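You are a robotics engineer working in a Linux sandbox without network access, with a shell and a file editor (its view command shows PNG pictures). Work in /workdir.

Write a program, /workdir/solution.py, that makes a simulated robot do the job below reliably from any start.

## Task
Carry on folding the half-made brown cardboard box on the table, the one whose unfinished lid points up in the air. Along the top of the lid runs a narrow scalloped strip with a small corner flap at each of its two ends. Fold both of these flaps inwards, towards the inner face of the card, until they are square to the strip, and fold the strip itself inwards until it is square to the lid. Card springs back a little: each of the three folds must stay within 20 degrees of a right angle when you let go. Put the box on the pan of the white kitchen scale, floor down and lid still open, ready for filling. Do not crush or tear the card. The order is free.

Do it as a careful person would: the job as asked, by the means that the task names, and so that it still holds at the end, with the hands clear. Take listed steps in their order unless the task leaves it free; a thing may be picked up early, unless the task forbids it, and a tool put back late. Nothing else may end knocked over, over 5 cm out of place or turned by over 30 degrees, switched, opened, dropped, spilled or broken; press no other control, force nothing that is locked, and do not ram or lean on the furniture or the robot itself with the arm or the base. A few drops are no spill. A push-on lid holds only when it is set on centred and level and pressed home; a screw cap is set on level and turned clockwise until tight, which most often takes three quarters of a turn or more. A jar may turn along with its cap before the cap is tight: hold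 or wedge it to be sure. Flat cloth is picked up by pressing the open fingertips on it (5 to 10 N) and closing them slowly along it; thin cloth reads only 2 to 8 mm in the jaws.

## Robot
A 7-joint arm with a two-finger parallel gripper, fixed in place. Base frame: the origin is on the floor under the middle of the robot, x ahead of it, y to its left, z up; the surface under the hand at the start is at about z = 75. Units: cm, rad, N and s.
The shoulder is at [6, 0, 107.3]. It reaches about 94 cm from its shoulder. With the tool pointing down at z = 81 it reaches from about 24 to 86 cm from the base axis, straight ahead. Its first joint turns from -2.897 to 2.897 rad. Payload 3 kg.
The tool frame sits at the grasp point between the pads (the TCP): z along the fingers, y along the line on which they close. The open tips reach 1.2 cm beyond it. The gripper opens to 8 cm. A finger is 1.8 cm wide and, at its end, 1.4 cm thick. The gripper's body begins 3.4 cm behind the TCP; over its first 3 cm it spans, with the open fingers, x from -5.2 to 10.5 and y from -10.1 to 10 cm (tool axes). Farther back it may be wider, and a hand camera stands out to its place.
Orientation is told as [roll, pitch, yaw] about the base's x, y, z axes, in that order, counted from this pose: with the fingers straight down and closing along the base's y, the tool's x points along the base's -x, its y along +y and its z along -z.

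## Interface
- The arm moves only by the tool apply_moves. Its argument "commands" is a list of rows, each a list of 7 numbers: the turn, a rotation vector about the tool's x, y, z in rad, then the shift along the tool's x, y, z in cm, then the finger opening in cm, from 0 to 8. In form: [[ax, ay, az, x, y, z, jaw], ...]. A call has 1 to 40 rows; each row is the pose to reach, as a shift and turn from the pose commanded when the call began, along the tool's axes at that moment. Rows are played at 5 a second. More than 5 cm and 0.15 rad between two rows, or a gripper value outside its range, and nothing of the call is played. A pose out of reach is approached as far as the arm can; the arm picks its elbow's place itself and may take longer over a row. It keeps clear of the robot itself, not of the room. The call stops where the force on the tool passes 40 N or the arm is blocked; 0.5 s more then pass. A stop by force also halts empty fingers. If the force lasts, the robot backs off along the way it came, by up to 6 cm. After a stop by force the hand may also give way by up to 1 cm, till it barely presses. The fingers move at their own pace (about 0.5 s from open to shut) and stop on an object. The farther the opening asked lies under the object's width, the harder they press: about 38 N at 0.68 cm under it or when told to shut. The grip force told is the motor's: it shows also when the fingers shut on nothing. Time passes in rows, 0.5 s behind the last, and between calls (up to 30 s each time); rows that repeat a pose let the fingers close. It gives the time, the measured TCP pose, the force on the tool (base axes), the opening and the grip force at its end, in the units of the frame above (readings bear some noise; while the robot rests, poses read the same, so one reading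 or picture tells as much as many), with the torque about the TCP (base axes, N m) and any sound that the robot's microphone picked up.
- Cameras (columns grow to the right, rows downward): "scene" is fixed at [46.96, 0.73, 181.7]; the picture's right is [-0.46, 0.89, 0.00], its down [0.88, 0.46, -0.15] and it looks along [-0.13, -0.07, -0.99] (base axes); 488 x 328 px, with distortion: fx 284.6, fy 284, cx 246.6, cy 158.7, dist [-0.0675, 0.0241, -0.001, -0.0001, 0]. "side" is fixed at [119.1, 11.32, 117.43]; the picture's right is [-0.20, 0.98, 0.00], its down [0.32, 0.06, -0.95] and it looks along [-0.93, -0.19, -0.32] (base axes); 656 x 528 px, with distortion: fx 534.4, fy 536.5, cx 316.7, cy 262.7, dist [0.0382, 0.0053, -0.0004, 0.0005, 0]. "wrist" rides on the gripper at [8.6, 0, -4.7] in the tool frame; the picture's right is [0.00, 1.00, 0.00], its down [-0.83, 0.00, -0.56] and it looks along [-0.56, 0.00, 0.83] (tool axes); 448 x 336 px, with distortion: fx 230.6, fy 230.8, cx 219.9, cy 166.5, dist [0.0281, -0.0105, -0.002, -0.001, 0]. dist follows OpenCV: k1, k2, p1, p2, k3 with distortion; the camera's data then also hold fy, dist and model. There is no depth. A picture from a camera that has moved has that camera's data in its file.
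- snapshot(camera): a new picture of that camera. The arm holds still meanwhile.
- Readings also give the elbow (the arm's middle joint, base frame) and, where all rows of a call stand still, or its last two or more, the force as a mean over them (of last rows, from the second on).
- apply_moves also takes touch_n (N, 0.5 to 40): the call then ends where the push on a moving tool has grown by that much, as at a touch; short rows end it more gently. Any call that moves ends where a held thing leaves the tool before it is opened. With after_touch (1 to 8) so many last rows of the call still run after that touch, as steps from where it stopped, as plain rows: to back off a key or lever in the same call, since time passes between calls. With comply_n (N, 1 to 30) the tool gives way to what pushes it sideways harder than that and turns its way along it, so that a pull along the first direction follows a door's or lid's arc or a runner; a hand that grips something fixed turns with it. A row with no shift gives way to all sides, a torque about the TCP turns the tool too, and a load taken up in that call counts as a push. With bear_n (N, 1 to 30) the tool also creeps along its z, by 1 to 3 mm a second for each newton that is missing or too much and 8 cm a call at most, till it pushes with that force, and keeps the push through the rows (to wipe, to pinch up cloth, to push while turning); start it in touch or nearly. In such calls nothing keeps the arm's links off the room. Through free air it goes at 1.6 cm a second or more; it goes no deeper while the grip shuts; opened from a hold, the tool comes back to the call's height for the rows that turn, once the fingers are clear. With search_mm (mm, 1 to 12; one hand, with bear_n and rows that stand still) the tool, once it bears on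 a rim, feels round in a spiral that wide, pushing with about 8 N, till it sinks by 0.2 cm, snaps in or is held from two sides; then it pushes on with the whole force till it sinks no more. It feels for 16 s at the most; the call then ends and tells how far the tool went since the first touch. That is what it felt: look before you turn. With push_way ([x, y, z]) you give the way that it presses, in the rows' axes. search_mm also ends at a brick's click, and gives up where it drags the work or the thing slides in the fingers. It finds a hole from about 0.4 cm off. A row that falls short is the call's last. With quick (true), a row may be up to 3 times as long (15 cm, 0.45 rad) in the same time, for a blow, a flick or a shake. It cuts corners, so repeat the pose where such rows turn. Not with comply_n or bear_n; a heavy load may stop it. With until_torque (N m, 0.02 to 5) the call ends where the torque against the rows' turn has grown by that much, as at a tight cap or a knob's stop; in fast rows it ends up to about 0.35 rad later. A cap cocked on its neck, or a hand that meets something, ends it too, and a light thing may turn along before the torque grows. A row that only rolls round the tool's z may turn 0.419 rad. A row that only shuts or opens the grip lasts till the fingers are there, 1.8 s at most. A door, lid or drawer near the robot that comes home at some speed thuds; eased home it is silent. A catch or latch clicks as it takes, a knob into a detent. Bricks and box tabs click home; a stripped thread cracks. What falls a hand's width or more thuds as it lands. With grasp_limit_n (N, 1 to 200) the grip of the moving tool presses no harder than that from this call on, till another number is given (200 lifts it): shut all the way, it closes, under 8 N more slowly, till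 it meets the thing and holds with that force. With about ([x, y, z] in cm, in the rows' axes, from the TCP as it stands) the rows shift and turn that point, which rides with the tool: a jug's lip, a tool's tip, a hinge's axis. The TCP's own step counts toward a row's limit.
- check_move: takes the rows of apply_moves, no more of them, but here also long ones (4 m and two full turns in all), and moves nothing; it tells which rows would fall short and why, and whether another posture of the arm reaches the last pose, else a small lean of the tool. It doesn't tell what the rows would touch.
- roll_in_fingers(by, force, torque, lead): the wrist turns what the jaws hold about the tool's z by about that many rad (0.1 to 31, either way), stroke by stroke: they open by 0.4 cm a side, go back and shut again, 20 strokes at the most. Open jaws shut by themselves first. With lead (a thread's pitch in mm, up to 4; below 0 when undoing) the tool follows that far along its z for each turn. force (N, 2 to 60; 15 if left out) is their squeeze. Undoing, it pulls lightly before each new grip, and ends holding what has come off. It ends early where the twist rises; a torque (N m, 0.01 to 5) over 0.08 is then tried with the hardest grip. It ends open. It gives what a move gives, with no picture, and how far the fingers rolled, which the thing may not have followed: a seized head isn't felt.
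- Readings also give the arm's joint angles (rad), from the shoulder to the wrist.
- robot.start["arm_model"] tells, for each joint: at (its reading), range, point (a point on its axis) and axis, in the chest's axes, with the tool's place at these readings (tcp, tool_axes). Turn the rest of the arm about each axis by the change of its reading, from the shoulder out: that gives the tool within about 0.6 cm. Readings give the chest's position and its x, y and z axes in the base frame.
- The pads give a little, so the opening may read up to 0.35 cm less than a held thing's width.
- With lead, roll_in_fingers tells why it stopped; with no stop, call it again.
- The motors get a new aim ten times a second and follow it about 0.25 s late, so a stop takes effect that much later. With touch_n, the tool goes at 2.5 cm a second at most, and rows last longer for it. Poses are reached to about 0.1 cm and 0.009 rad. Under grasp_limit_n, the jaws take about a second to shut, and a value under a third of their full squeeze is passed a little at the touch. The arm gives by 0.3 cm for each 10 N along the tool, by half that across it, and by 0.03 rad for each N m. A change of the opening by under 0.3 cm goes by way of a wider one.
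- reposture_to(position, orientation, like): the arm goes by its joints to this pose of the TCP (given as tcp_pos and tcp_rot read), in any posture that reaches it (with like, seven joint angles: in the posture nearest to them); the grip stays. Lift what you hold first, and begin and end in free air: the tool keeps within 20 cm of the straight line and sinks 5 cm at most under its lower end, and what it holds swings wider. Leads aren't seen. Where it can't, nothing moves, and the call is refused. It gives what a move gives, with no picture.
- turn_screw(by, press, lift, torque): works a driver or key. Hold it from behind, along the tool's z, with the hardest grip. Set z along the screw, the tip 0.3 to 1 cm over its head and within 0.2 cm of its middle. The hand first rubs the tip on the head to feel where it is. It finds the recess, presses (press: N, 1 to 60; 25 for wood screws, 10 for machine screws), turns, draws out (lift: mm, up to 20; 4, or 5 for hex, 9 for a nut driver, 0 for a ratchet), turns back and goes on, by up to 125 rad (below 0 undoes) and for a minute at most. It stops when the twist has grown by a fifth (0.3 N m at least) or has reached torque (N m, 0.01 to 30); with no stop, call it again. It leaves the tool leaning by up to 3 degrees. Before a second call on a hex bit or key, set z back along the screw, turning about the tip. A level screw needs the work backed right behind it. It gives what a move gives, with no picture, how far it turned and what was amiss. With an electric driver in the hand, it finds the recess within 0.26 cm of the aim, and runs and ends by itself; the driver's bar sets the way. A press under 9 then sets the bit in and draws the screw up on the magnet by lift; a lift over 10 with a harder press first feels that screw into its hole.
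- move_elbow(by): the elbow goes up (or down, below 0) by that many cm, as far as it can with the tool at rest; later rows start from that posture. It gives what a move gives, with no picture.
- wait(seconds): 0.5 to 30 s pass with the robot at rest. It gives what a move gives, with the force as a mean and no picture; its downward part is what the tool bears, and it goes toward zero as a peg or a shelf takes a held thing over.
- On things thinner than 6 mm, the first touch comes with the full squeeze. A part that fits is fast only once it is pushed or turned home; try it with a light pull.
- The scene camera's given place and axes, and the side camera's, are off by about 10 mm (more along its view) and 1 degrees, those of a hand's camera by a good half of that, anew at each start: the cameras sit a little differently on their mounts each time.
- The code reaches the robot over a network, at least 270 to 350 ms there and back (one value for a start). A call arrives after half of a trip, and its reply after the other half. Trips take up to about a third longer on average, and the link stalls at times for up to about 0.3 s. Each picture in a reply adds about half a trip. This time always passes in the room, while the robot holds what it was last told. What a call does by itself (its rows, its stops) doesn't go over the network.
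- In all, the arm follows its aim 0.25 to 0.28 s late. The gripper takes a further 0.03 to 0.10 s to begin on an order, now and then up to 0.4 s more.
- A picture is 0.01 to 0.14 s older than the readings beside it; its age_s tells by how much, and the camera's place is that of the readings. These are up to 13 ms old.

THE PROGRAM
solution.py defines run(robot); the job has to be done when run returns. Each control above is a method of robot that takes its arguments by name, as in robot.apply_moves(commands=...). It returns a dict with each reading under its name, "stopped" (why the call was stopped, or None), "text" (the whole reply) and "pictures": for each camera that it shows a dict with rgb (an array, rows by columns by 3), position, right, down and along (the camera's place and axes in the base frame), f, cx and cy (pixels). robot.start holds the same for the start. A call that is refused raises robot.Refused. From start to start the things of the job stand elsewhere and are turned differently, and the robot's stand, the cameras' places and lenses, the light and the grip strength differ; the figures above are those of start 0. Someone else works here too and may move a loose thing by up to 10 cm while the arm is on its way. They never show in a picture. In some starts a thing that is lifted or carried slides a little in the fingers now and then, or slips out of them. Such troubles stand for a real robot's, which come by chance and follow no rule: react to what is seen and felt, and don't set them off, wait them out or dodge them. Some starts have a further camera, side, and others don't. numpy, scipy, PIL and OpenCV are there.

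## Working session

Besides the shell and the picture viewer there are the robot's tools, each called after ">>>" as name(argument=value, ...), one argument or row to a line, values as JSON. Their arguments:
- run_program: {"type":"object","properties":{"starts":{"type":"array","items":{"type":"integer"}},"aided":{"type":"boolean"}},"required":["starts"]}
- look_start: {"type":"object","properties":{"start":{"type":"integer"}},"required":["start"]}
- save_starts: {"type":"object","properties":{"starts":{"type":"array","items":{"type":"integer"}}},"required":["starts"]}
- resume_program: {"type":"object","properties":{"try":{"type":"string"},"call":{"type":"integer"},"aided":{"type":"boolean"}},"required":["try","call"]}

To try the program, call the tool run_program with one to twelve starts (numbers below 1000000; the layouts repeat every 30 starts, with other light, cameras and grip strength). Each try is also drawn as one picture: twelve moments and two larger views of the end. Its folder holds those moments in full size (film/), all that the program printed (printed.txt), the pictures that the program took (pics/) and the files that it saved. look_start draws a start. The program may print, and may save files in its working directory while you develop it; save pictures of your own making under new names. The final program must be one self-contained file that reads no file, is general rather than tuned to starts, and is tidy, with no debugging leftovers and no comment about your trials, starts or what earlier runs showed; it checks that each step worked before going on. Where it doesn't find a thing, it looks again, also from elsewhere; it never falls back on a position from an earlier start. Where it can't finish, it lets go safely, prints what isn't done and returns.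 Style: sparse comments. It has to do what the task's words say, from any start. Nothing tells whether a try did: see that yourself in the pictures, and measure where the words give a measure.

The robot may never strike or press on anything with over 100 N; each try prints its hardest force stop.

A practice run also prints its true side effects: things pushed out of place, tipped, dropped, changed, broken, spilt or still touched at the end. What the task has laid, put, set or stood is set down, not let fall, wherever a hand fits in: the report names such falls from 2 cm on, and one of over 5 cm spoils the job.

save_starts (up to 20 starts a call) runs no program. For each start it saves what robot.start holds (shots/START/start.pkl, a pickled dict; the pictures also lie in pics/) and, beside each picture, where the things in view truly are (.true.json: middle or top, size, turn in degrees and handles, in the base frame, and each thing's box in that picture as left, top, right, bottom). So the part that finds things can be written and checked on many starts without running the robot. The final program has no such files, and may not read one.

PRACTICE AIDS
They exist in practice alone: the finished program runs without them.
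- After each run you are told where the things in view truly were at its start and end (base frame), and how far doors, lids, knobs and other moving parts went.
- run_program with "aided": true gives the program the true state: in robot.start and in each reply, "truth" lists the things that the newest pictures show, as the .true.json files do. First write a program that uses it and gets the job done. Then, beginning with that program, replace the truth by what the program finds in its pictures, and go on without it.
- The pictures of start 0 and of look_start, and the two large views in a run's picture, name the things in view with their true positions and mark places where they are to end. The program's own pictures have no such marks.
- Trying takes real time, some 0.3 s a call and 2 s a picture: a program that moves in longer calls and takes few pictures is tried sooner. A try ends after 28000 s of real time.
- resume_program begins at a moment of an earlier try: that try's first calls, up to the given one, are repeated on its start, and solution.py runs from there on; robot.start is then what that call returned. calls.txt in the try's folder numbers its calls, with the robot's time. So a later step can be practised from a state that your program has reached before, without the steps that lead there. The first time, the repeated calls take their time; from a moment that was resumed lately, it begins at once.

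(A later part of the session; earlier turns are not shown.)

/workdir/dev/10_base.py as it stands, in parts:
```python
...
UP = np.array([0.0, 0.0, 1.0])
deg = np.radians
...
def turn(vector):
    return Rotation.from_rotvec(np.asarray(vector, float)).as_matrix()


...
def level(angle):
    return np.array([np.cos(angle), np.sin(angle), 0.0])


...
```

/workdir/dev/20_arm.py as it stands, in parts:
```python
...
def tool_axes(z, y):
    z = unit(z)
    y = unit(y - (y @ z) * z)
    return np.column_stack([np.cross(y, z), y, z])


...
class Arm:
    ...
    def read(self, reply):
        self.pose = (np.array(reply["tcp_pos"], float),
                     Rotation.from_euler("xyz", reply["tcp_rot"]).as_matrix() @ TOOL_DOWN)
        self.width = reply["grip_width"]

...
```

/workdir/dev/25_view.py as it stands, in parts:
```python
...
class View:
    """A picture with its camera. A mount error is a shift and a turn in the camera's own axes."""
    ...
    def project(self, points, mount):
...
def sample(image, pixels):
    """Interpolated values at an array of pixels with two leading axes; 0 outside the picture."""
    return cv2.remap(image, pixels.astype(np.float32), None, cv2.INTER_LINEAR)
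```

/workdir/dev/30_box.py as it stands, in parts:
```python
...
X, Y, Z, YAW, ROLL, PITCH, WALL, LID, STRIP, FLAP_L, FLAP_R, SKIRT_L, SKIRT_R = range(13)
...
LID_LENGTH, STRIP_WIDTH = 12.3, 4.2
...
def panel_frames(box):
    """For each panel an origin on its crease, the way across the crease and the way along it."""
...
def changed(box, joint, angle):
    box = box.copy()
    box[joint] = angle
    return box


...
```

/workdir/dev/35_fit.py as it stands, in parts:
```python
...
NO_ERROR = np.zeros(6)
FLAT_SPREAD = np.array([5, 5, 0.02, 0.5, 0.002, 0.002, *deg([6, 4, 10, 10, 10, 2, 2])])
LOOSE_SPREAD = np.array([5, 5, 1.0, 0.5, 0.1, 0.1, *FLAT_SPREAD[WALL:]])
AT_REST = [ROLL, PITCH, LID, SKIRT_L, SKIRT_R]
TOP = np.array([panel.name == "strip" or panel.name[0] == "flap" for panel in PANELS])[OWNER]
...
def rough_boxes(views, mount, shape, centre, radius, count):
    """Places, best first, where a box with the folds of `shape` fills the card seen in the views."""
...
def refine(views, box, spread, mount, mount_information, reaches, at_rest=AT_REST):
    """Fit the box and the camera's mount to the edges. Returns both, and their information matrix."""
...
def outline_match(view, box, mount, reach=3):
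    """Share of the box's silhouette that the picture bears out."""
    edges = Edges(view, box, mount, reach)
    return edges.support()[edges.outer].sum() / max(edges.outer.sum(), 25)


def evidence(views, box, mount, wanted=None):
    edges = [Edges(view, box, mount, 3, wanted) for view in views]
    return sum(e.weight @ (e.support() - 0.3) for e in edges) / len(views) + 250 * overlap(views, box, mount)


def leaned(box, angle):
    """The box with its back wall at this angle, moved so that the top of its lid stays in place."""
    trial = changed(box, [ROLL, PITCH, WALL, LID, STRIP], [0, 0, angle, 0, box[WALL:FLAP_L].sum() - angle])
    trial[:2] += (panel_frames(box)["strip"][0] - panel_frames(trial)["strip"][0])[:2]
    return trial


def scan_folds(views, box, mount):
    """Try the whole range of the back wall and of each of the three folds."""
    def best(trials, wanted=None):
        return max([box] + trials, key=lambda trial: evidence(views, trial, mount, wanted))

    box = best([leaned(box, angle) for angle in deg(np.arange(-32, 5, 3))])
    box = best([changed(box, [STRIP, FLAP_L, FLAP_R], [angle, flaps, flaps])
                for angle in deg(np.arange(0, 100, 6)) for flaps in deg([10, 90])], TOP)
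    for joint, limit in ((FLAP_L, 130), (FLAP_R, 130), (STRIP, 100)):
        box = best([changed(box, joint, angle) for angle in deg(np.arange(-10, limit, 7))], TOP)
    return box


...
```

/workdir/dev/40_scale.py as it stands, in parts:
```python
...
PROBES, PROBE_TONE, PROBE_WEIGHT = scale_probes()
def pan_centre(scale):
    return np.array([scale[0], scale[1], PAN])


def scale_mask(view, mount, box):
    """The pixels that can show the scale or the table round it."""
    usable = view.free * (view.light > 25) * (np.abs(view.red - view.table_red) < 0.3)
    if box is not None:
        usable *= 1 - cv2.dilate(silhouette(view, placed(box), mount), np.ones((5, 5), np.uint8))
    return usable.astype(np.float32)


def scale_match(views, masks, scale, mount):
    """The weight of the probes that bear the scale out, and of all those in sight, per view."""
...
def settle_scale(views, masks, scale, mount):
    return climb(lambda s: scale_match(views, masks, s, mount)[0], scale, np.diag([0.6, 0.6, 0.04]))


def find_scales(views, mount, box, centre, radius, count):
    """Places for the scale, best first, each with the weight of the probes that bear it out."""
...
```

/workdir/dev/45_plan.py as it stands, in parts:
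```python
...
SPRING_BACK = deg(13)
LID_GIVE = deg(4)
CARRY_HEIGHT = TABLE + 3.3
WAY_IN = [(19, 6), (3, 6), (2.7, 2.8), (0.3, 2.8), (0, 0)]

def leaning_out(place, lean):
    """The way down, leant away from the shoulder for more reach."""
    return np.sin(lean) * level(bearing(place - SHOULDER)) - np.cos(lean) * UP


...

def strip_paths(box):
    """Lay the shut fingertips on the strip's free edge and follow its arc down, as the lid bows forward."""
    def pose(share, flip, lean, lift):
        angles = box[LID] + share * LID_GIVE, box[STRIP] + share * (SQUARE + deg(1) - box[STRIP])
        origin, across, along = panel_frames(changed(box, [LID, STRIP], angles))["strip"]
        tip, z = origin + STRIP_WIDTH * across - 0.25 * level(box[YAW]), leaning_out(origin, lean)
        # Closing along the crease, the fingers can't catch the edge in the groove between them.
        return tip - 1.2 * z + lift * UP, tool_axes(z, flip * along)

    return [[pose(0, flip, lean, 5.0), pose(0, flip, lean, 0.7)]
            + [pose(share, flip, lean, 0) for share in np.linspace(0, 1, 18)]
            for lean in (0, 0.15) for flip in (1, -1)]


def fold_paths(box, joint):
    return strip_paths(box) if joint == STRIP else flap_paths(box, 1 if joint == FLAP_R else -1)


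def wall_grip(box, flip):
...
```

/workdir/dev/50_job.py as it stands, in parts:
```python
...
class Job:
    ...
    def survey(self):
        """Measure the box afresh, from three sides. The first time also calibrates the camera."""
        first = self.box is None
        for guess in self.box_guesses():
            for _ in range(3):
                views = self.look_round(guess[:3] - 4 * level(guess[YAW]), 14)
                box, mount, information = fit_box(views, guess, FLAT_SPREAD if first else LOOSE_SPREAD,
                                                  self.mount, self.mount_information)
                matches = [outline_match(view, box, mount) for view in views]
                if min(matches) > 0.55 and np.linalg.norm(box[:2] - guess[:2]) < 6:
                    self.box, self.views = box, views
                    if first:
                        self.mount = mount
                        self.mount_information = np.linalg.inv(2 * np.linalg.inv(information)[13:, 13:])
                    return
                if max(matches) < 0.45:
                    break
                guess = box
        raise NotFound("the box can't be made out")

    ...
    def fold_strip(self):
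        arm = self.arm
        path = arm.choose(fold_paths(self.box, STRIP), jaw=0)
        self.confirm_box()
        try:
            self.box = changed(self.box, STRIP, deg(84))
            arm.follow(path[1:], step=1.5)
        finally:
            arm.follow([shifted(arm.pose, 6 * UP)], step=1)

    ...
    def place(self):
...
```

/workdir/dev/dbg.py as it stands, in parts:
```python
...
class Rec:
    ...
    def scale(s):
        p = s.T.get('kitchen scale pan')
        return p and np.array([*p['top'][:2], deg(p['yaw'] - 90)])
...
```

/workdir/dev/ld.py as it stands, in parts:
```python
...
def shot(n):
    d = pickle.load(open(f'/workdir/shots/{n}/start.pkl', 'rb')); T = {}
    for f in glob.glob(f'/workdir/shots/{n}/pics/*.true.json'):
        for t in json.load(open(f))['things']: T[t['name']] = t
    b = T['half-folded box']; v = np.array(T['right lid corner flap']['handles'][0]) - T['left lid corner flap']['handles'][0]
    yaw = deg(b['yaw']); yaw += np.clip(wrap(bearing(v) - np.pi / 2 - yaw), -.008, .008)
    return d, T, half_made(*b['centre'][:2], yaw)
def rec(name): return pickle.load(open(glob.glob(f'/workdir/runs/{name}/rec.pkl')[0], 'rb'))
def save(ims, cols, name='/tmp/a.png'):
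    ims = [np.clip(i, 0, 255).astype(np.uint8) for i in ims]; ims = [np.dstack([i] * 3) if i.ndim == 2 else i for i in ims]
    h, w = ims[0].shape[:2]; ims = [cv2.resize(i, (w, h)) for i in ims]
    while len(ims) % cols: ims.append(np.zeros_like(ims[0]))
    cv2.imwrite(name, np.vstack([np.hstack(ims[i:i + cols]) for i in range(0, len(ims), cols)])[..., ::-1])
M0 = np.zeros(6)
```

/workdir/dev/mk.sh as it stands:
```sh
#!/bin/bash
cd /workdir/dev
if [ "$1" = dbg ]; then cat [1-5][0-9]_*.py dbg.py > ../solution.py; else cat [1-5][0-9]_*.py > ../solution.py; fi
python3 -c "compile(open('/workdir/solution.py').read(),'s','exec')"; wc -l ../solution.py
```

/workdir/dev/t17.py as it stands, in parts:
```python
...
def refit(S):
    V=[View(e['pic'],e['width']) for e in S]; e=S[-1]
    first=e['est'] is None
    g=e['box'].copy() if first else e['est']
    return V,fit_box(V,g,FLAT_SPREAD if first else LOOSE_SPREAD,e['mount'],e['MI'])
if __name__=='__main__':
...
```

```bash
cd /workdir/dev && python3 - <<'E'
f=open('35_fit.py').read()
a=f.index('def scan_folds'); 
f=f[:a]+'''def merit(views, box, mount, expected, wanted=None):
    """Where the pictures hardly decide, a fold keeps the angle that it is expected to have."""
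    surprise = np.minimum(np.abs(box - expected)[STRIP:SKIRT_L] / deg(10), 1).sum()
    return evidence(views, box, mount, wanted) - 7 * surprise


def scan_folds(views, box, mount, expected):
    """Try the back wall at other angles, and each of the three folds over its whole range."""
    def best(trials, wanted=None):
        return max([box] + trials, key=lambda trial: merit(views, trial, mount, expected, wanted))

    box = best([leaned(box, box[WALL] + change) for change in deg(np.arange(-12, 13, 3))])
    box = best([changed(box, [STRIP, FLAP_L, FLAP_R], [angle, *flaps]) for angle in deg(np.arange(0, 100, 6))
                for flaps in (expected[FLAP_L:SKIRT_L], deg([10, 10]), deg([90, 90]))], TOP)
    for joint, limit in ((FLAP_L, 130), (FLAP_R, 130), (STRIP, 100)):
        angles = [expected[joint], *deg(np.arange(-10, limit, 7))]
        box = best([changed(box, joint, angle) for angle in angles], TOP)
    return box


def fit_box(views, guess, spread, mount, mount_information):
    """The best fit of the box near the guess, whatever its folds and however it is turned."""
    def starts():
        yield [guess] + [changed(guess, WALL, angle) for angle in deg([-3, -11, -19])]
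        yield [box for box, _ in rough_boxes(views, mount, guess, guess, 20, 3)]

    stiff = changed(spread, [STRIP, FLAP_L, FLAP_R], deg(0.5))
    fits = []
    for boxes in starts():
        coarse = [refine(views, box, stiff, mount, mount_information, [14, 10, 7, 5]) for box in boxes]
        for box, error, _ in sorted(coarse, key=lambda fit: -evidence(views, *fit[:2]))[:2]:
            for _ in range(3):
                before, box = box, scan_folds(views, box, error, guess)
                settled = np.abs(box - before)[WALL:].max() < deg(8)
                box, error, information = refine(views, box, spread, error, mount_information, [5, 3, 3, 3])
                if settled:
                    break
            fits.append((box, error, information))
            if min(outline_match(view, box, error) for view in views) > 0.75:
                return fits[-1]
    return max(fits, key=lambda fit: merit(views, *fit[:2], guess))
'''
f=f.replace("*deg([6, 4, 10, 10, 10, 2, 2])])","*deg([6, 6, 6, 4, 4, 2, 2])])")
f=f.replace("def leaned(box, angle):",'''def leaned(box, angle):''').replace('''    trial = changed(box, [ROLL, PITCH, WALL, LID, STRIP], [0, 0, angle, 0, box[WALL:FLAP_L].sum() - angle])
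''','''    trial = changed(box, [ROLL, PITCH, WALL], [0, 0, angle])
''')
f=f.replace("AT_REST = [ROLL, PITCH, LID, SKIRT_L, SKIRT_R]","AT_REST = [ROLL, PITCH, SKIRT_L, SKIRT_R]")
open('35_fit.py','w').write(f)
t=open('t17.py').read()
t=t.replace('''    g=e['box'].copy() if first else e['est']
''','''    g=e['box'].copy() if first else e['est'].copy()
    if os.environ.get('EXP')=='right': g[STRIP:SKIRT_L]=np.where(np.abs(e['box']-g)>deg(4),e['box'],g)[STRIP:SKIRT_L]
    if os.environ.get('EXP')=='done':
        j=next((j for j in (FLAP_R,FLAP_L,STRIP) if e['box'][j]<deg(77)),STRIP); g[STRIP:SKIRT_L]=e['box'][STRIP:SKIRT_L]; g[j]=deg(84 if j==STRIP else 90)
''')
open('t17.py','w').write(t)
E
time EXP=right python3 h1.py 027 034 035
```

```text
027_start12 6 fit [-11.   0.  29.  10.  10.] true [-10.  -0.  30.  10.  10.] ft [30. 10.  8.] ev 453 473 m 0.77
034_start12 6 fit [-11.   0.  29.  10.  10.] true [-10.  -0.  30.  10.  10.] ft [30. 10.  8.] ev 454 472 m 0.77
035_start2 253 fit [  4. -17.  81.  89.  48.] true [-19.   6.  82.  90.  48.] ft [81. 90. 48.] ev 484 530 m 0.74
102 surveys 3 listed; time mean 4.4 max 23.4
real	4m1.263s
user	7m46.179s
sys	0m4.706s
```

```bash
cd /workdir/dev && python3 - <<'E'
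f=open('35_fit.py').read()
a=f.index('def leaned'); b=f.index('def merit')
f=f[:a]+'''def leaned(box, wall, lid):
    """The box with its back wall and lid at these angles, moved so that the strip stays in place."""
    trial = changed(box, [ROLL, PITCH, WALL, LID, STRIP], [0, 0, wall, lid, box[WALL:FLAP_L].sum() - wall - lid])
    trial[:2] += (panel_frames(box)["strip"][0] - panel_frames(trial)["strip"][0])[:2]
    return trial


'''+f[b:]
f=f.replace("leaned(box, box[WALL] + change) for change in deg(np.arange(-12, 13, 3))","leaned(box, box[WALL] + change, expected[LID]) for change in deg(np.arange(-24, 19, 3))")
open('35_fit.py','w').write(f)
E
time EXP=done python3 h1.py 027 034 035
```

```text
027_start12 6 fit [-11.   0.  29.  10.  10.] true [-10.  -0.  30.  10.  10.] ft [30. 10.  8.] ev 453 473 m 0.77
034_start12 6 fit [-11.   0.  29.  10.  10.] true [-10.  -0.  30.  10.  10.] ft [30. 10.  8.] ev 454 472 m 0.77
035_start11 122 fit [-13.   9.  83.  91.  90.] true [-12.  10.  84.  90.  74.] ft [83. 89. 73.] ev 415 415 m 0.82
035_start2 140 fit [-10.   2.  83.  91.  89.] true [-10.   3.  83.  90.  71.] ft [82. 91. 70.] ev 373 371 m 0.80
035_start2 155 fit [-4.  3. 82. 90. 90.] true [-4.  4. 83. 90. 71.] ft [82. 91. 71.] ev 398 400 m 0.84
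035_start2 212 fit [-20.   6.  81.  90.  91.] true [-20.   7.  82.  90.  47.] ft [81. 91. 47.] ev 417 424 m 0.82
102 surveys 6 listed; time mean 6.3 max 24.6
real	5m33.885s
user	10m54.093s
sys	0m2.622s
```

```bash
cd /workdir/dev && python3 - <<'E'
p=open('45_plan.py').read()
a=p.index('def strip_paths'); b=p.index('def fold_paths')
p=p[:a]+'''def strip_paths(box):
    """Lay the shut fingertips on the strip's free edge and follow its arc down, as the lid bows forward.

    The last bit of the press gives the lid's crease a slight set, which balances the lid on its wall.
    """
    def pose(angles, flip, lean, lift=0.0):
        origin, across, along = panel_frames(changed(box, [WALL, LID, STRIP], angles))["strip"]
        tip, z = origin + STRIP_WIDTH * across - 0.25 * level(box[YAW]), leaning_out(origin, lean)
        # Closing along the crease, the fingers can't catch the edge in the groove between them.
        return tip - 1.2 * z + lift * UP, tool_axes(z, flip * along)

    start, square = box[WALL:FLAP_L], [box[WALL], min(box[LID] + LID_GIVE, PRESSED[1]), PRESSED[2]]
    stages = [*np.linspace(start, square, 18), *np.linspace(square, PRESSED, 5)]
    return [[pose(start, flip, lean, 5.0), pose(start, flip, lean, 0.7)] + [pose(angles, flip, lean) for angles in stages]
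            for lean in (0, 0.15) for flip in (1, -1)]


'''+p[b:]
p=p.replace("LID_GIVE = deg(4)\n","LID_GIVE = deg(4)\nPRESSED = deg([-8, 14, 91])\n")
open('45_plan.py','w').write(p)
j=open('50_job.py').read()
j=j.replace("self.box = changed(self.box, STRIP, deg(84))","self.box = changed(self.box, [WALL, LID, STRIP], deg([-12, 13, 84]))")
j=j.replace("if min(matches) > 0.55 and","if min(matches) > 0.62 and")
open('50_job.py','w').write(j)
E
./mk.sh dbg
```

```text
1116 ../solution.py
```

>>> run_program(
  starts=[2,25,11,13],
  aided=true,
)

```text
start 2: the program ran to its end; ended at 296 s after 101 calls; force stops 0; side effects: none; picture: runs/039_start2/film.png
truly, at the start (base frame, cm): right lid corner flap middle [46.0, -31.5, 95.9], turned to 10.0 degrees (shut 90.0, open 0.0); left lid corner flap middle [66.1, -36.5, 95.9], turned to 10.0 degrees (shut 90.0, open 0.0); front lid skirt middle [55.9, -34.3, 96.0], turned to 30.0 degrees (shut 90.0, open 0.0); half-folded box middle [58.1, -25.8, 75.0], turned 76.0 degrees; kitchen scale pan top [74.5, 15.0, 76.8], turned -90.0 degrees; lid right locking tongue middle [45.5, -32.1, 92.2], turned to -0.0 degrees (shut 11.0, open 0.0); right lid skirt middle [45.9, -31.3, 87.5], turned to -0.0 degrees (shut 90.0, open 0.0); lid panel middle [56.0, -34.0, 88.0], turned to -0.0 degrees (shut 90.0, open 0.0); lid left locking tongue middle [66.2, -37.3, 92.2], turned to -0.0 degrees (shut 11.0, open 0.0); front right locking tongue middle [51.7, -20.6, 79.6], turned to 25.0 degrees (shut 25.0, open 0.0); front right corner flap middle [51.3, -20.9, 78.5], turned to 90.0 degrees (shut 90.0, open 0.0); front wall middle [59.6, -20.0, 78.5], turned to 90.0 degrees (shut 90.0, open 0.0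); right wall middle [50.3, -23.9, 78.3], turned to 90.0 degrees (shut 90.0, open 0.0); back right locking tongue middle [49.5, -27.3, 79.4], turned to -0.0 degrees (shut 25.0, open 0.0); left lid skirt middle [66.3, -36.4, 87.5], turned to -0.0 degrees (shut 90.0, open 0.0); back right corner flap middle [49.7, -27.8, 78.8], turned to 93.0 degrees (shut 90.0, open 0.0)
truly, at the end (base frame, cm): right lid corner flap middle [80.0, 6.5, 94.2], turned to 89.2 degrees (shut 90.0, open 0.0); left lid corner flap middle [80.3, 23.0, 94.2], turned to 89.7 degrees (shut 90.0, open 0.0); front lid skirt middle [80.6, 14.7, 96.3], turned to 81.8 degrees (shut 90.0, open 0.0); half-folded box middle [74.7, 14.9, 76.8], turned 179.0 degrees; kitchen scale pan top [74.5, 15.0, 76.8], turned -90.0 degrees; lid left locking tongue middle [82.8, 25.3, 94.1], turned to -0.0 degrees (shut 11.0, open 0.0); lid panel middle [82.5, 14.7, 89.8], turned to 11.3 degrees (shut 90.0, open 0.0); lid right locking tongue middle [82.4, 4.1, 94.1], turned to -0.0 degrees (shut 11.0, open 0.0); left lid skirt middle [82.7, 25.2, 89.3], turned to -0.0 degrees (shut 90.0, open 0.0); right lid skirt middle [82.3, 4.2, 89.3], turned to -0.0 degrees (shut 90.0, open 0.0); front left locking tongue middle [71.4, 22.4, 81.4], turned to 25.0 degrees (shut 25.0, open 0.0); front wall middle [68.7, 15.0, 80.3], turned to 90.0 degrees (shut 90.0, open 0.0); front left corner flap middle [71.8, 22.7, 80.3], turned to 90.0 degrees (shut 90.0, open 0.0); back left locking tongue middle [78.4, 22.8, 81.2], turned to -0.0 degrees (shut 25.0, open 0.0); front right locking tongue middle [71.1, 7.5, 81.4], turned to 25.0 degrees (shut 25.0, open 0.0); left wall middle [74.9, 22.9, 80.1], turned to 90.0 degrees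 (shut 90.0, open 0.0)
truly, parts that move: right lid corner flap turns from 90 (shut) to 0 (open) degrees: 10 at the start, 9.6 to 89.6 on the way, 89.2 at the end; left lid corner flap turns from 90 (shut) to 0 (open) degrees: 10 at the start, 9.9 to 90.3 on the way, 89.7 at the end; front lid skirt turns from 90 (shut) to 0 (open) degrees: 30 at the start, 28.5 to 91.3 on the way, 81.8 at the end; lid right locking tongue turns from 11 (shut) to 0 (open) degrees: -0 at the start, -0 to -0 on the way, -0 at the end; right lid skirt turns from 90 (shut) to 0 (open) degrees: -0 at the start, -0 to -0 on the way, -0 at the end; lid panel turns from 90 (shut) to 0 (open) degrees: -0 at the start, -0 to 21.1 on the way, 11.3 at the end; lid left locking tongue turns from 11 (shut) to 0 (open) degrees: -0 at the start, -0 to -0 on the way, -0 at the end; front right locking tongue turns from 25 (shut) to 0 (open) degrees: 25 at the start, 25 to 25 on the way, 25 at the end
S 6 -10 0 30 11 10 err 0.1 1 m 0.84
S 21 -4 3 29 10 9 err 0.1 1 m 0.73
S 39 -8 4 28 10 89 err 0.1 0 m 0.68
S 57 -6 2 28 89 90 err 0.1 1 m 0.70
S 71 -14 12 83 90 89 err 0.1 1 m 0.81
  scale 78 0.3
  hover 90 True (1, [78.1, 78.4])
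  down 92 82.84
S 101 -13 11 82 92 88 err 0.0 2 m 0.86
Done: the three folds are square and the box stands on the scale.

start 25: the program ran to its end; ended at 294 s after 114 calls; force stops 0; side effects: none; picture: runs/039_start25/film.png
truly, at the start (base frame, cm): right lid corner flap middle [45.3, 43.8, 95.9], turned to 10.0 degrees (shut 90.0, open 0.0); left lid corner flap middle [25.0, 47.5, 95.9], turned to 10.0 degrees (shut 90.0, open 0.0); front lid skirt middle [35.2, 46.0, 96.0], turned to 30.0 degrees (shut 90.0, open 0.0); half-folded box middle [33.6, 37.3, 75.0], turned -100.0 degrees; kitchen scale pan top [39.9, 67.3, 76.8], turned -45.0 degrees; lid left locking tongue middle [24.8, 48.3, 92.2], turned to -0.0 degrees (shut 11.0, open 0.0); lid right locking tongue middle [45.7, 44.5, 92.2], turned to -0.0 degrees (shut 11.0, open 0.0); lid panel middle [35.1, 45.6, 88.0], turned to -0.0 degrees (shut 90.0, open 0.0); left lid skirt middle [24.8, 47.4, 87.5], turned to -0.0 degrees (shut 90.0, open 0.0); right lid skirt middle [45.5, 43.6, 87.5], turned to -0.0 degrees (shut 90.0, open 0.0); front left locking tongue middle [25.7, 35.2, 79.6], turned to 25.0 degrees (shut 25.0, open 0.0); front right locking tongue middle [40.4, 32.6, 79.6], turned to 25.0 degrees (shut 25.0, open 0.0); front wall middle [32.6, 31.4, 78.5], turned to 90.0 degrees (shut 90.0, open 0.0); front left corner flap middle [25.4, 35.7, 78.5], turned to 90.0 degrees (shut 90.0, open 0.0); front right corner flap middle [40.8, 32.9, 78.5], turned to 90.0 degrees (shut 90.0, open 0.0); back right locking tongue middle [42.1, 39.4, 79.4], turned to -0.0 degrees (shut 25.0, open 0.0)
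truly, at the end (base frame, cm): right lid corner flap middle [48.9, 64.6, 94.2], turned to 89.4 degrees (shut 90.0, open 0.0); left lid corner flap middle [37.2, 76.1, 94.2], turned to 90.0 degrees (shut 90.0, open 0.0); front lid skirt middle [43.3, 70.6, 96.4], turned to 81.9 degrees (shut 90.0, open 0.0); half-folded box middle [39.7, 67.0, 76.8], turned -135.0 degrees; kitchen scale pan top [39.9, 67.3, 76.8], turned -45.0 degrees; lid left locking tongue middle [37.2, 79.6, 94.2], turned to -0.0 degrees (shut 11.0, open 0.0); lid panel middle [44.7, 72.1, 89.9], turned to 8.9 degrees (shut 90.0, open 0.0); lid right locking tongue middle [52.3, 64.6, 94.2], turned to -0.0 degrees (shut 11.0, open 0.0); left lid skirt middle [37.2, 79.5, 89.4], turned to -0.0 degrees (shut 90.0, open 0.0); right lid skirt middle [52.2, 64.7, 89.4], turned to -0.0 degrees (shut 90.0, open 0.0); front left locking tongue middle [31.9, 69.7, 81.4], turned to 25.0 degrees (shut 25.0, open 0.0); front wall middle [35.5, 62.7, 80.3], turned to 90.0 degrees (shut 90.0, open 0.0); front right locking tongue middle [42.5, 59.3, 81.4], turned to 25.0 degrees (shut 25.0, open 0.0); front left corner flap middle [32.0, 70.3, 80.3], turned to 90.0 degrees (shut 90.0, open 0.0); left wall middle [34.0, 72.6, 80.1], turned to 90.0 degrees (shut 90.0, open 0.0); front right corner flap middle [43.1, 59.3, 80.3], turned to 90.0 degrees (shut 90.0, open 0.0)
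truly, parts that move: right lid corner flap turns from 90 (shut) to 0 (open) degrees: 10 at the start, 9 to 90.9 on the way, 89.4 at the end; left lid corner flap turns from 90 (shut) to 0 (open) degrees: 10 at the start, 10 to 90.6 on the way, 90 at the end; front lid skirt turns from 90 (shut) to 0 (open) degrees: 30 at the start, 27.5 to 91.1 on the way, 81.9 at the end; lid left locking tongue turns from 11 (shut) to 0 (open) degrees: -0 at the start, -0 to -0 on the way, -0 at the end; lid right locking tongue turns from 11 (shut) to 0 (open) degrees: -0 at the start, -0 to -0 on the way, -0 at the end; lid panel turns from 90 (shut) to 0 (open) degrees: -0 at the start, -0 to 18.5 on the way, 8.9 at the end; left lid skirt turns from 90 (shut) to 0 (open) degrees: -0 at the start, -0 to -0 on the way, -0 at the end; right lid skirt turns from 90 (shut) to 0 (open) degrees: -0 at the start, -0 to -0 on the way, -0 at the end
S 6 -10 -1 30 11 9 err 0.1 1 m 0.84
S 21 -5 4 30 10 9 err 0.2 1 m 0.86
S 39 -6 2 29 11 89 err 0.1 2 m 0.85
S 57 -6 2 29 90 89 err 0.1 2 m 0.87
S 71 -12 9 84 90 88 err 0.1 2 m 0.89
S 86 -7 9 83 89 88 err 0.1 2 m 0.92
  scale 92 0.3
  hover 103 True (0, [78.6, 78.8])
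  down 105 82.47
S 114 -10 8 82 90 88 err 0.1 2 m 0.83
Done: the three folds are square and the box stands on the scale.

start 11: the program ran to its end; ended at 327 s after 128 calls; force stops 0; side effects: none; picture: runs/039_start11/film.png
truly, at the start (base frame, cm): right lid corner flap middle [51.6, 9.9, 95.9], turned to 10.0 degrees (shut 90.0, open 0.0); left lid corner flap middle [68.1, 22.3, 95.9], turned to 10.0 degrees (shut 90.0, open 0.0); front lid skirt middle [60.1, 15.8, 96.0], turned to 30.0 degrees (shut 90.0, open 0.0); half-folded box middle [54.8, 22.8, 75.0], turned 127.0 degrees; kitchen scale pan top [43.3, 50.4, 76.8], turned -45.0 degrees; lid right locking tongue middle [51.8, 9.1, 92.2], turned to -0.0 degrees (shut 11.0, open 0.0); right lid skirt middle [51.3, 9.9, 87.5], turned to -0.0 degrees (shut 90.0, open 0.0); lid panel middle [59.8, 16.1, 88.0], turned to -0.0 degrees (shut 90.0, open 0.0); front right corner flap middle [46.7, 20.6, 78.5], turned to 90.0 degrees (shut 90.0, open 0.0); back right locking tongue middle [50.5, 15.2, 79.4], turned to -0.0 degrees (shut 25.0, open 0.0); right wall middle [48.4, 18.0, 78.3], turned to 90.0 degrees (shut 90.0, open 0.0); back right corner flap middle [51.0, 15.0, 78.8], turned to 93.0 degrees (shut 90.0, open 0.0); lid left locking tongue middle [68.8, 21.9, 92.2], turned to -0.0 degrees (shut 11.0, open 0.0); front wall middle [51.2, 27.6, 78.5], turned to 90.0 degrees (shut 90.0, open 0.0); left lid skirt middle [68.2, 22.5, 87.5], turned to -0.0 degrees (shut 90.0, open 0.0); back wall middle [58.8, 17.5, 78.5], turned to 79.5 degrees (shut 90.0, open 0.0)
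truly, at the end (base frame, cm): right lid corner flap middle [34.0, 52.4, 94.2], turned to 89.5 degrees (shut 90.0, open 0.0); left lid corner flap middle [45.7, 40.9, 94.2], turned to 90.4 degrees (shut 90.0, open 0.0); front lid skirt middle [39.6, 46.4, 96.3], turned to 80.4 degrees (shut 90.0, open 0.0); half-folded box middle [43.3, 50.2, 76.8], turned 46.0 degrees; kitchen scale pan top [43.3, 50.4, 76.8], turned -45.0 degrees; lid left locking tongue middle [45.7, 37.4, 94.1], turned to -0.0 degrees (shut 11.0, open 0.0); lid right locking tongue middle [30.5, 52.3, 94.1], turned to -0.0 degrees (shut 11.0, open 0.0); lid panel middle [38.1, 44.9, 89.8], turned to 12.2 degrees (shut 90.0, open 0.0); left lid skirt middle [45.6, 37.5, 89.4], turned to 0.0 degrees (shut 90.0, open 0.0); right lid skirt middle [30.6, 52.3, 89.4], turned to 0.0 degrees (shut 90.0, open 0.0); front left locking tongue middle [51.1, 47.5, 81.4], turned to 25.0 degrees (shut 25.0, open 0.0); back left locking tongue middle [46.6, 42.1, 81.2], turned to -0.0 degrees (shut 25.0, open 0.0); front right locking tongue middle [40.5, 57.9, 81.4], turned to 25.0 degrees (shut 25.0, open 0.0); back left corner flap middle [46.0, 41.9, 80.7], turned to 93.0 degrees (shut 90.0, open 0.0); front wall middle [47.5, 54.5, 80.3], turned to 90.0 degrees (shut 90.0, open 0.0); back wall middle [38.6, 45.4, 80.3], turned to 77.8 degrees (shut 90.0, open 0.0)
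truly, parts that move: right lid corner flap turns from 90 (shut) to 0 (open) degrees: 10 at the start, 8.6 to 90.4 on the way, 89.5 at the end; left lid corner flap turns from 90 (shut) to 0 (open) degrees: 10 at the start, 9.5 to 91.4 on the way, 90.4 at the end; front lid skirt turns from 90 (shut) to 0 (open) degrees: 30 at the start, 27.3 to 91.2 on the way, 80.4 at the end; lid right locking tongue turns from 11 (shut) to 0 (open) degrees: -0 at the start, -0 to -0 on the way, -0 at the end; right lid skirt turns from 90 (shut) to 0 (open) degrees: -0 at the start, -0 to -0 on the way, 0 at the end; lid panel turns from 90 (shut) to 0 (open) degrees: -0 at the start, -0 to 22.4 on the way, 12.2 at the end; front right corner flap turns from 90 (shut) to 0 (open) degrees: 90 at the start, 89.9 to 90 on the way, 89.9 at the end; back right locking tongue turns from 25 (shut) to 0 (open) degrees: -0 at the start, -0 to -0 on the way, 0 at the end
S 6 -11 2 29 11 9 err 0.1 1 m 0.82
S 21 -6 3 29 10 9 err 0.2 1 m 0.76
S 39 -6 3 29 9 90 err 0.2 1 m 0.75
S 57 -7 3 29 89 90 err 0.2 2 m 0.77
S 71 -12 14 84 89 89 err 0.2 2 m 0.82
  scale 77 0.2
  hover 88 False (1, [78.3, 78.6])
  down 91 80.83
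Looking again, as the scale is not where it was.
S 100 -12 12 81 88 89 err 0.2 2 m 0.82
  scale 106 0.2
  hover 117 True (1, [78.5, 78.8])
  down 119 82.77
S 128 -13 12 80 88 89 err 0.1 2 m 0.84
Done: the three folds are square and the box stands on the scale.

start 13: the program ran to its end; ended at 243 s after 100 calls; force stops 0; side effects: none; picture: runs/039_start13/film.png
truly, at the start (base frame, cm): right lid corner flap middle [36.0, 28.7, 95.9], turned to 10.0 degrees (shut 90.0, open 0.0); left lid corner flap middle [41.9, 8.8, 95.9], turned to 10.0 degrees (shut 90.0, open 0.0); front lid skirt middle [38.6, 18.6, 96.0], turned to 30.0 degrees (shut 90.0, open 0.0); half-folded box middle [47.0, 21.1, 75.0], turned 17.0 degrees; kitchen scale pan top [29.3, 50.5, 76.8], turned -45.0 degrees; lid right locking tongue middle [35.2, 28.7, 92.2], turned to -0.0 degrees (shut 11.0, open 0.0); right lid skirt middle [36.1, 28.9, 87.5], turned to -0.0 degrees (shut 90.0, open 0.0); lid panel middle [39.0, 18.8, 88.0], turned to -0.0 degrees (shut 90.0, open 0.0); kitchen scale tare button middle [25.8, 39.2, 76.9], slid to -0.0 (shut 0.0, open 0.2); back right locking tongue middle [41.4, 27.8, 79.4], turned to -0.0 degrees (shut 25.0, open 0.0); back right corner flap middle [41.0, 27.4, 78.8], turned to 93.0 degrees (shut 90.0, open 0.0); lid left locking tongue middle [41.2, 8.3, 92.2], turned to -0.0 degrees (shut 11.0, open 0.0); kitchen scale middle [28.0, 49.2, 75.9], turned -45.0 degrees; right wall middle [44.8, 28.8, 78.3], turned to 90.0 degrees (shut 90.0, open 0.0); front right locking tongue middle [48.3, 29.3, 79.6], turned to 25.0 degrees (shut 25.0, open 0.0); front right corner flap middle [47.7, 29.5, 78.5], turned to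 90.0 degrees (shut 90.0, open 0.0)
truly, at the end (base frame, cm): right lid corner flap middle [19.4, 52.0, 94.3], turned to 89.0 degrees (shut 90.0, open 0.0); left lid corner flap middle [31.1, 40.5, 94.3], turned to 89.9 degrees (shut 90.0, open 0.0); front lid skirt middle [24.9, 45.9, 96.4], turned to 81.7 degrees (shut 90.0, open 0.0); half-folded box middle [29.2, 50.3, 76.8], turned 46.0 degrees; kitchen scale pan top [29.3, 50.5, 76.8], turned -45.0 degrees; lid right locking tongue middle [15.9, 51.9, 94.1], turned to -0.0 degrees (shut 11.0, open 0.0); lid left locking tongue middle [31.1, 37.1, 94.1], turned to -0.0 degrees (shut 11.0, open 0.0); lid panel middle [23.7, 44.7, 89.8], turned to 8.0 degrees (shut 90.0, open 0.0); right lid skirt middle [16.2, 52.1, 89.4], turned to -0.0 degrees (shut 90.0, open 0.0); left lid skirt middle [31.3, 37.4, 89.4], turned to -0.0 degrees (shut 90.0, open 0.0); front right locking tongue middle [26.3, 58.0, 81.4], turned to 25.0 degrees (shut 25.0, open 0.0); front left locking tongue middle [37.0, 47.6, 81.4], turned to 25.0 degrees (shut 25.0, open 0.0); front wall middle [33.4, 54.6, 80.3], turned to 90.0 degrees (shut 90.0, open 0.0); back left locking tongue middle [32.5, 42.2, 81.2], turned to -0.0 degrees (shut 25.0, open 0.0); front right corner flap middle [25.8, 58.0, 80.3], turned to 90.0 degrees (shut 90.0, open 0.0); back right corner flap middle [20.9, 52.8, 80.7], turned to 93.0 degrees (shut 90.0, open 0.0)
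truly, parts that move: right lid corner flap turns from 90 (shut) to 0 (open) degrees: 10 at the start, 10 to 90.1 on the way, 89 at the end; left lid corner flap turns from 90 (shut) to 0 (open) degrees: 10 at the start, 10 to 90.2 on the way, 89.9 at the end; front lid skirt turns from 90 (shut) to 0 (open) degrees: 30 at the start, 27.3 to 91.2 on the way, 81.7 at the end; lid right locking tongue turns from 11 (shut) to 0 (open) degrees: -0 at the start, -0 to -0 on the way, -0 at the end; right lid skirt turns from 90 (shut) to 0 (open) degrees: -0 at the start, -0 to -0 on the way, -0 at the end; lid panel turns from 90 (shut) to 0 (open) degrees: -0 at the start, -0 to 19.2 on the way, 8 at the end; kitchen scale tare button slides from 0 (shut) to 2 (open) mm: -0 at the start, -0 to -0 on the way, -0 at the end; back right locking tongue turns from 25 (shut) to 0 (open) degrees: -0 at the start, -0 to -0 on the way, 0 at the end
S 6 -9 -1 29 11 11 err 0.2 1 m 0.85
S 21 -5 5 29 10 10 err 0.2 1 m 0.82
S 39 -5 2 29 10 89 err 0.2 1 m 0.81
S 57 -6 2 28 90 89 err 0.2 2 m 0.82
S 71 -11 8 84 89 89 err 0.1 1 m 0.85
  scale 77 0.2
  hover 89 True (1, [78.4, 78.7])
  down 91 82.7
S 100 -12 8 81 89 88 err 0.1 1 m 0.89
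Done: the three folds are square and the box stands on the scale.
```

```bash
cd /workdir/dev && sed -i 's/PRESSED = deg(\[-8, 14, 91\])/PRESSED = deg([-8.5, 16, 91])/' 45_plan.py && cat > t16.py <<'E'
exec(open('ld.py').read())
ims=[]
def probes(im,v,scale,mount,mask):
    pts=pan_centre(scale)+PROBES@turn(scale[2]*UP).T; px=v.project(pts,mount)
    a,b=sample(v.tones,px)[:,np.arange(len(PROBE_TONE)),PROBE_TONE]; w=sample(mask,px).min(0)
    for p,q,k,d in zip(px[0],px[1],w,np.tanh(b-a)):
        if k>.5: cv2.line(im,tuple(np.int32(p)),tuple(np.int32(q)),(0,200,0) if d>.4 else (255,0,0),1)
for name in sys.argv[1:]:
    for e in rec(name)['log']:
        if e['tag'].startswith('scale_is'):
            v=View(e['pic'],e['width']); b=e['box'].copy(); b[WALL:]=e['est'][WALL:]
            m=scale_mask(v,e['mount'],b); s,ag=settle_scale([v],[m],e['est_scale'],e['mount'])
            f=find_scales([v],e['mount'],b,e['est_scale'],14,5)[0]
            print(name,e['n'],np.round(scale_match([v],[m],s,e['mount']),1),s-e['est_scale'],'best',f[0]-e['est_scale'],np.round(scale_match([v],[m],f[0],e['mount']),1))
            im=v.rgb.copy(); probes(im,v,e['est_scale'],e['mount'],m); ims.append(im)
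save(ims[:6],3)
E
python3 t16.py 039_start11 039_start2 039_start25 039_start13 027_start14 027_start12 027_start7
```

```text
039_start11 88 [6.4 8. ] [-0.9   2.4  -0.15] best [-3.7   0.8  -3.32] [11.6 24. ]
039_start11 117 [5.6 7. ] [ 0.    1.2  -0.15] best [-4.35  1.45 -3.41] [12. 24.]
039_start2 90 [21.5 25.7] [-0.75  0.6   0.08] best [-0.8   0.3   0.02] [21. 25.]
039_start25 103 [24.6 28. ] [ 0.75  0.   -0.04] best [ 0.35  0.3  -0.03] [25.2 30.5]
039_start13 89 [8.3 9. ] [0.6  0.   0.04] best [-2.4   0.   -3.43] [14.4 26.4]
027_start14 126 [0.6 8. ] [-0.6   0.    0.08] best [-4.8   1.6  -3.31] [11.2 21. ]
027_start14 175 [3.8 9. ] [0.6  2.25 0.08] best [-3.1   0.8  -3.14] [12.1 24.9]
027_start12 122 [15. 16.] [0.15 0.3  0.01] best [0.15 0.3  0.01] [15. 16.]
027_start7 103 [18.2 24. ] [0.   0.6  0.01] best [-0.35  0.8   0.05] [17.9 24. ]
```

View /tmp/a.png

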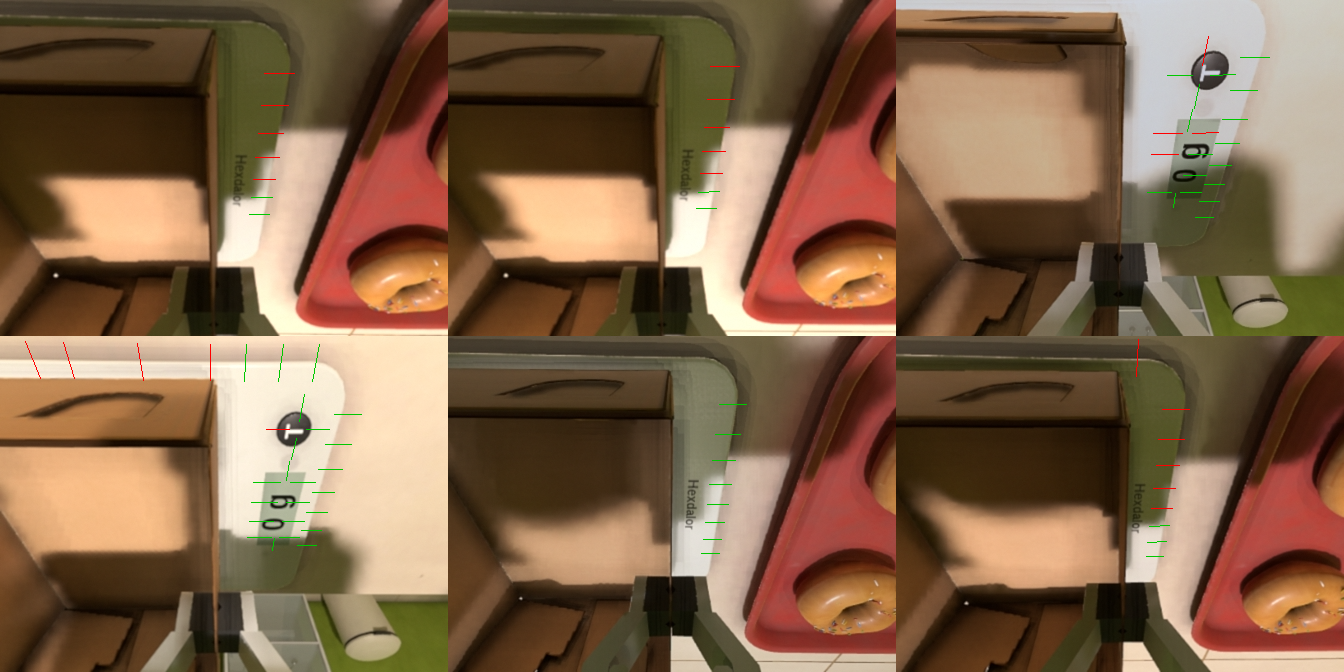

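```bash
cd /workdir/dev && cat > t18.py <<'E'
exec(open('ld.py').read())
T0=PROBE_TONE.copy()
for name in sys.argv[1:]:
    for e in rec(name)['log']:
        if e['tag'].startswith('scale_is'):
            v=View(e['pic'],e['width']); b=e['box'].copy(); b[WALL:]=e['est'][WALL:]
            m=scale_mask(v,e['mount'],b); out=[]
            for PROBE_TONE in (T0,np.maximum(T0,1)):
                def f(s):
                    a,n=max(scale_match([v],[m],s+d,e['mount']) for d in [np.zeros(3)]+[np.array([*(.7*level(k*np.pi/2+s[2]))[:2],0]) for k in range(4)])
                    return a/max(n,1e-6),n
                s=e['est_scale']; r=f(s)
                off=[f(s+np.array([*(d*level(k*np.pi/4+s[2]))[:2],0])) for d in (4,8) for k in range(8)]
                out.append('%.2f/%.0f caught %d'%(*r,sum(a<.4 and n>=5 for a,n in off)))
            print(name,e['n'],out)
E
python3 t18.py 039_start11 039_start2 039_start25 039_start13 027_start14 027_start12 027_start7 027_start25 035_start11 035_start13 035_start2 034_start12
```

```text
039_start11 88 ['0.29/7 caught 5', '0.87/8 caught 4']
039_start11 117 ['0.30/7 caught 4', '0.88/8 caught 4']
039_start2 90 ['0.81/25 caught 11', '0.73/25 caught 11']
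039_start25 103 ['0.56/33 caught 12', '0.52/33 caught 12']
039_start13 89 ['0.94/8 caught 2', '0.86/8 caught 3']
027_start14 126 ['0.06/9 caught 5', '0.87/9 caught 3']
027_start14 175 ['-0.17/11 caught 5', '0.87/8 caught 1']
027_start12 122 ['0.90/14 caught 1', '0.74/14 caught 2']
027_start7 103 ['0.61/24 caught 9', '0.57/24 caught 11']
027_start25 146 ['0.83/28 caught 12', '0.78/28 caught 12']
035_start11 189 ['0.29/7 caught 4', '0.89/8 caught 3']
035_start13 140 ['0.93/8 caught 2', '0.87/8 caught 2']
035_start2 291 ['0.79/26 caught 11', '0.69/26 caught 11']
034_start12 92 ['0.90/16 caught 1', '0.73/16 caught 2']
```

```bash
cd /workdir/dev && ls ../shots | wc -l && cat > t19.py <<'E'
import os; os.environ['OMP_NUM_THREADS']=os.environ['OPENBLAS_NUM_THREADS']='1'
exec(open('ld.py').read())
import multiprocessing as mp
cv2.setNumThreads(1)
T0=PROBE_TONE.copy()
def one(n):
    global PROBE_TONE
    d,T,box=shot(n); v=View(d['pictures']['scene']); out=[]
    if 'kitchen scale pan' not in T: return n,[(0,0)]*2
    t=np.array(T['kitchen scale pan']['top'][:2])
    for PROBE_TONE in (T0,np.maximum(T0,1)):
        F=find_scales([v],M0,None,np.array([35.,0]),75,10)
        out.append((max([a for s,a in F if np.linalg.norm(s[:2]-t)<5]+[0]),max([a for s,a in F if np.linalg.norm(s[:2]-t)>8]+[0])))
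    return n,out
R=mp.Pool(2).map(one,sorted(map(int,os.listdir('../shots'))))
for k in (0,1):
    a=np.array([r[1][k] for r in R]); print('true',np.sort(a[:,0])[:12].round(),'median',np.median(a[:,0]).round(),'false',np.sort(a[:,1])[-6:].round(),'margin',np.sort(a[:,0]-a[:,1])[:10].round())
E
time python3 t19.py
```

```text
30
true [28. 40. 42. 42. 43. 43. 44. 46. 47. 48. 49. 49.] median 50.0 false [29. 30. 30. 31. 32. 36.] margin [ 4. 11. 12. 13. 14. 15. 16. 16. 18. 20.]
true [24. 34. 35. 36. 36. 37. 38. 38. 41. 41. 42. 42.] median 44.0 false [23. 23. 24. 25. 27. 27.] margin [ 7. 12. 13. 14. 15. 17. 17. 19. 20. 20.]
real	0m45.777s
user	1m23.989s
sys	0m3.542s
```

```bash
cd /workdir/dev && python3 t20.py 039_start11 039_start2 039_start25 039_start13 027_start14 027_start12 027_start7 027_start25 035_start11  034_start12
```

```text
039_start11 locate 0.85 51 e0.3  -1 | false 0.10  4  ||  0.77 46 e0.1  -0 | false 0.09  3
039_start11 survey 0.78 20 e0.1   0 | false 0.21  5  ||  0.68 17 e0.2  -0 | false 0.09  3
039_start2 locate 0.78 47 e0.3   0 | false 0.27 14  ||  0.69 42 e0.2  -1 | false 0.21 11
039_start2 survey 0.64 18 e0.6   1 | false 0.45  8  ||  0.57 15 e0.2  -2 | false 0.33  6
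039_start25 locate 0.88 53 e0.3  -0 | false 0.13  4  ||  0.80 48 e0.0   1 | false 0.11  3
039_start25 survey 0.78 24 e0.7  -2 | false 0.13  4  ||  0.73 21 e0.4  -0 | false 0.09  3
039_start13 locate 0.85 51 e0.1   0 | false 0.17  7  ||  0.75 45 e0.1  -0 | false 0.10  3
039_start13 survey 0.71 19 e0.7   2 | false 0.15  5  ||  0.65 16 e0.0  -2 | false 0.11  4
027_start14 locate 0.86 51 e0.1   0 | false 0.21  5  ||  0.76 46 e0.1   0 | false 0.22  8
027_start14 survey 0.78 20 e0.3  -1 | false 0.13  4  ||  0.69 18 e0.2  -0 | false 0.07  3
027_start12 locate 0.84 50 e0.0   1 | false 0.16  8  ||  0.74 44 e0.0   1 | false 0.16  8
027_start12 survey 0.77 20 e0.0   1 | false 0.10  4  ||  0.66 17 e0.2  -0 | false 0.08  3
027_start7 locate 0.84 51 e0.1   0 | false 0.13  5  ||  0.76 46 e0.1   0 | false 0.12  4
027_start7 survey 0.74 21 e0.6   1 | false 0.10  3  ||  0.65 19 e0.6   2 | false 0.08  2
027_start25 locate 0.88 53 e0.3  -0 | false 0.16  5  ||  0.79 48 e0.0   1 | false 0.13  4
027_start25 survey 0.74 20 e0.8   3 | false 0.15  4  ||  0.64 17 e0.8   3 | false 0.11  3
035_start11 locate 0.83 50 e0.2   0 | false 0.15  6  ||  0.74 44 e0.0   0 | false 0.12  5
035_start11 survey 0.77 20 e0.5  -2 | false 0.20  7  ||  0.68 18 e0.5  -2 | false 0.23  5
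034_start12 locate 0.84 50 e0.1   1 | false 0.16  8  ||  0.73 44 e0.0   1 | false 0.15  7
034_start12 survey 0.78 21 e0.4   2 | false 0.12  4  ||  0.66 18 e0.4   2 | false 0.10  4
```

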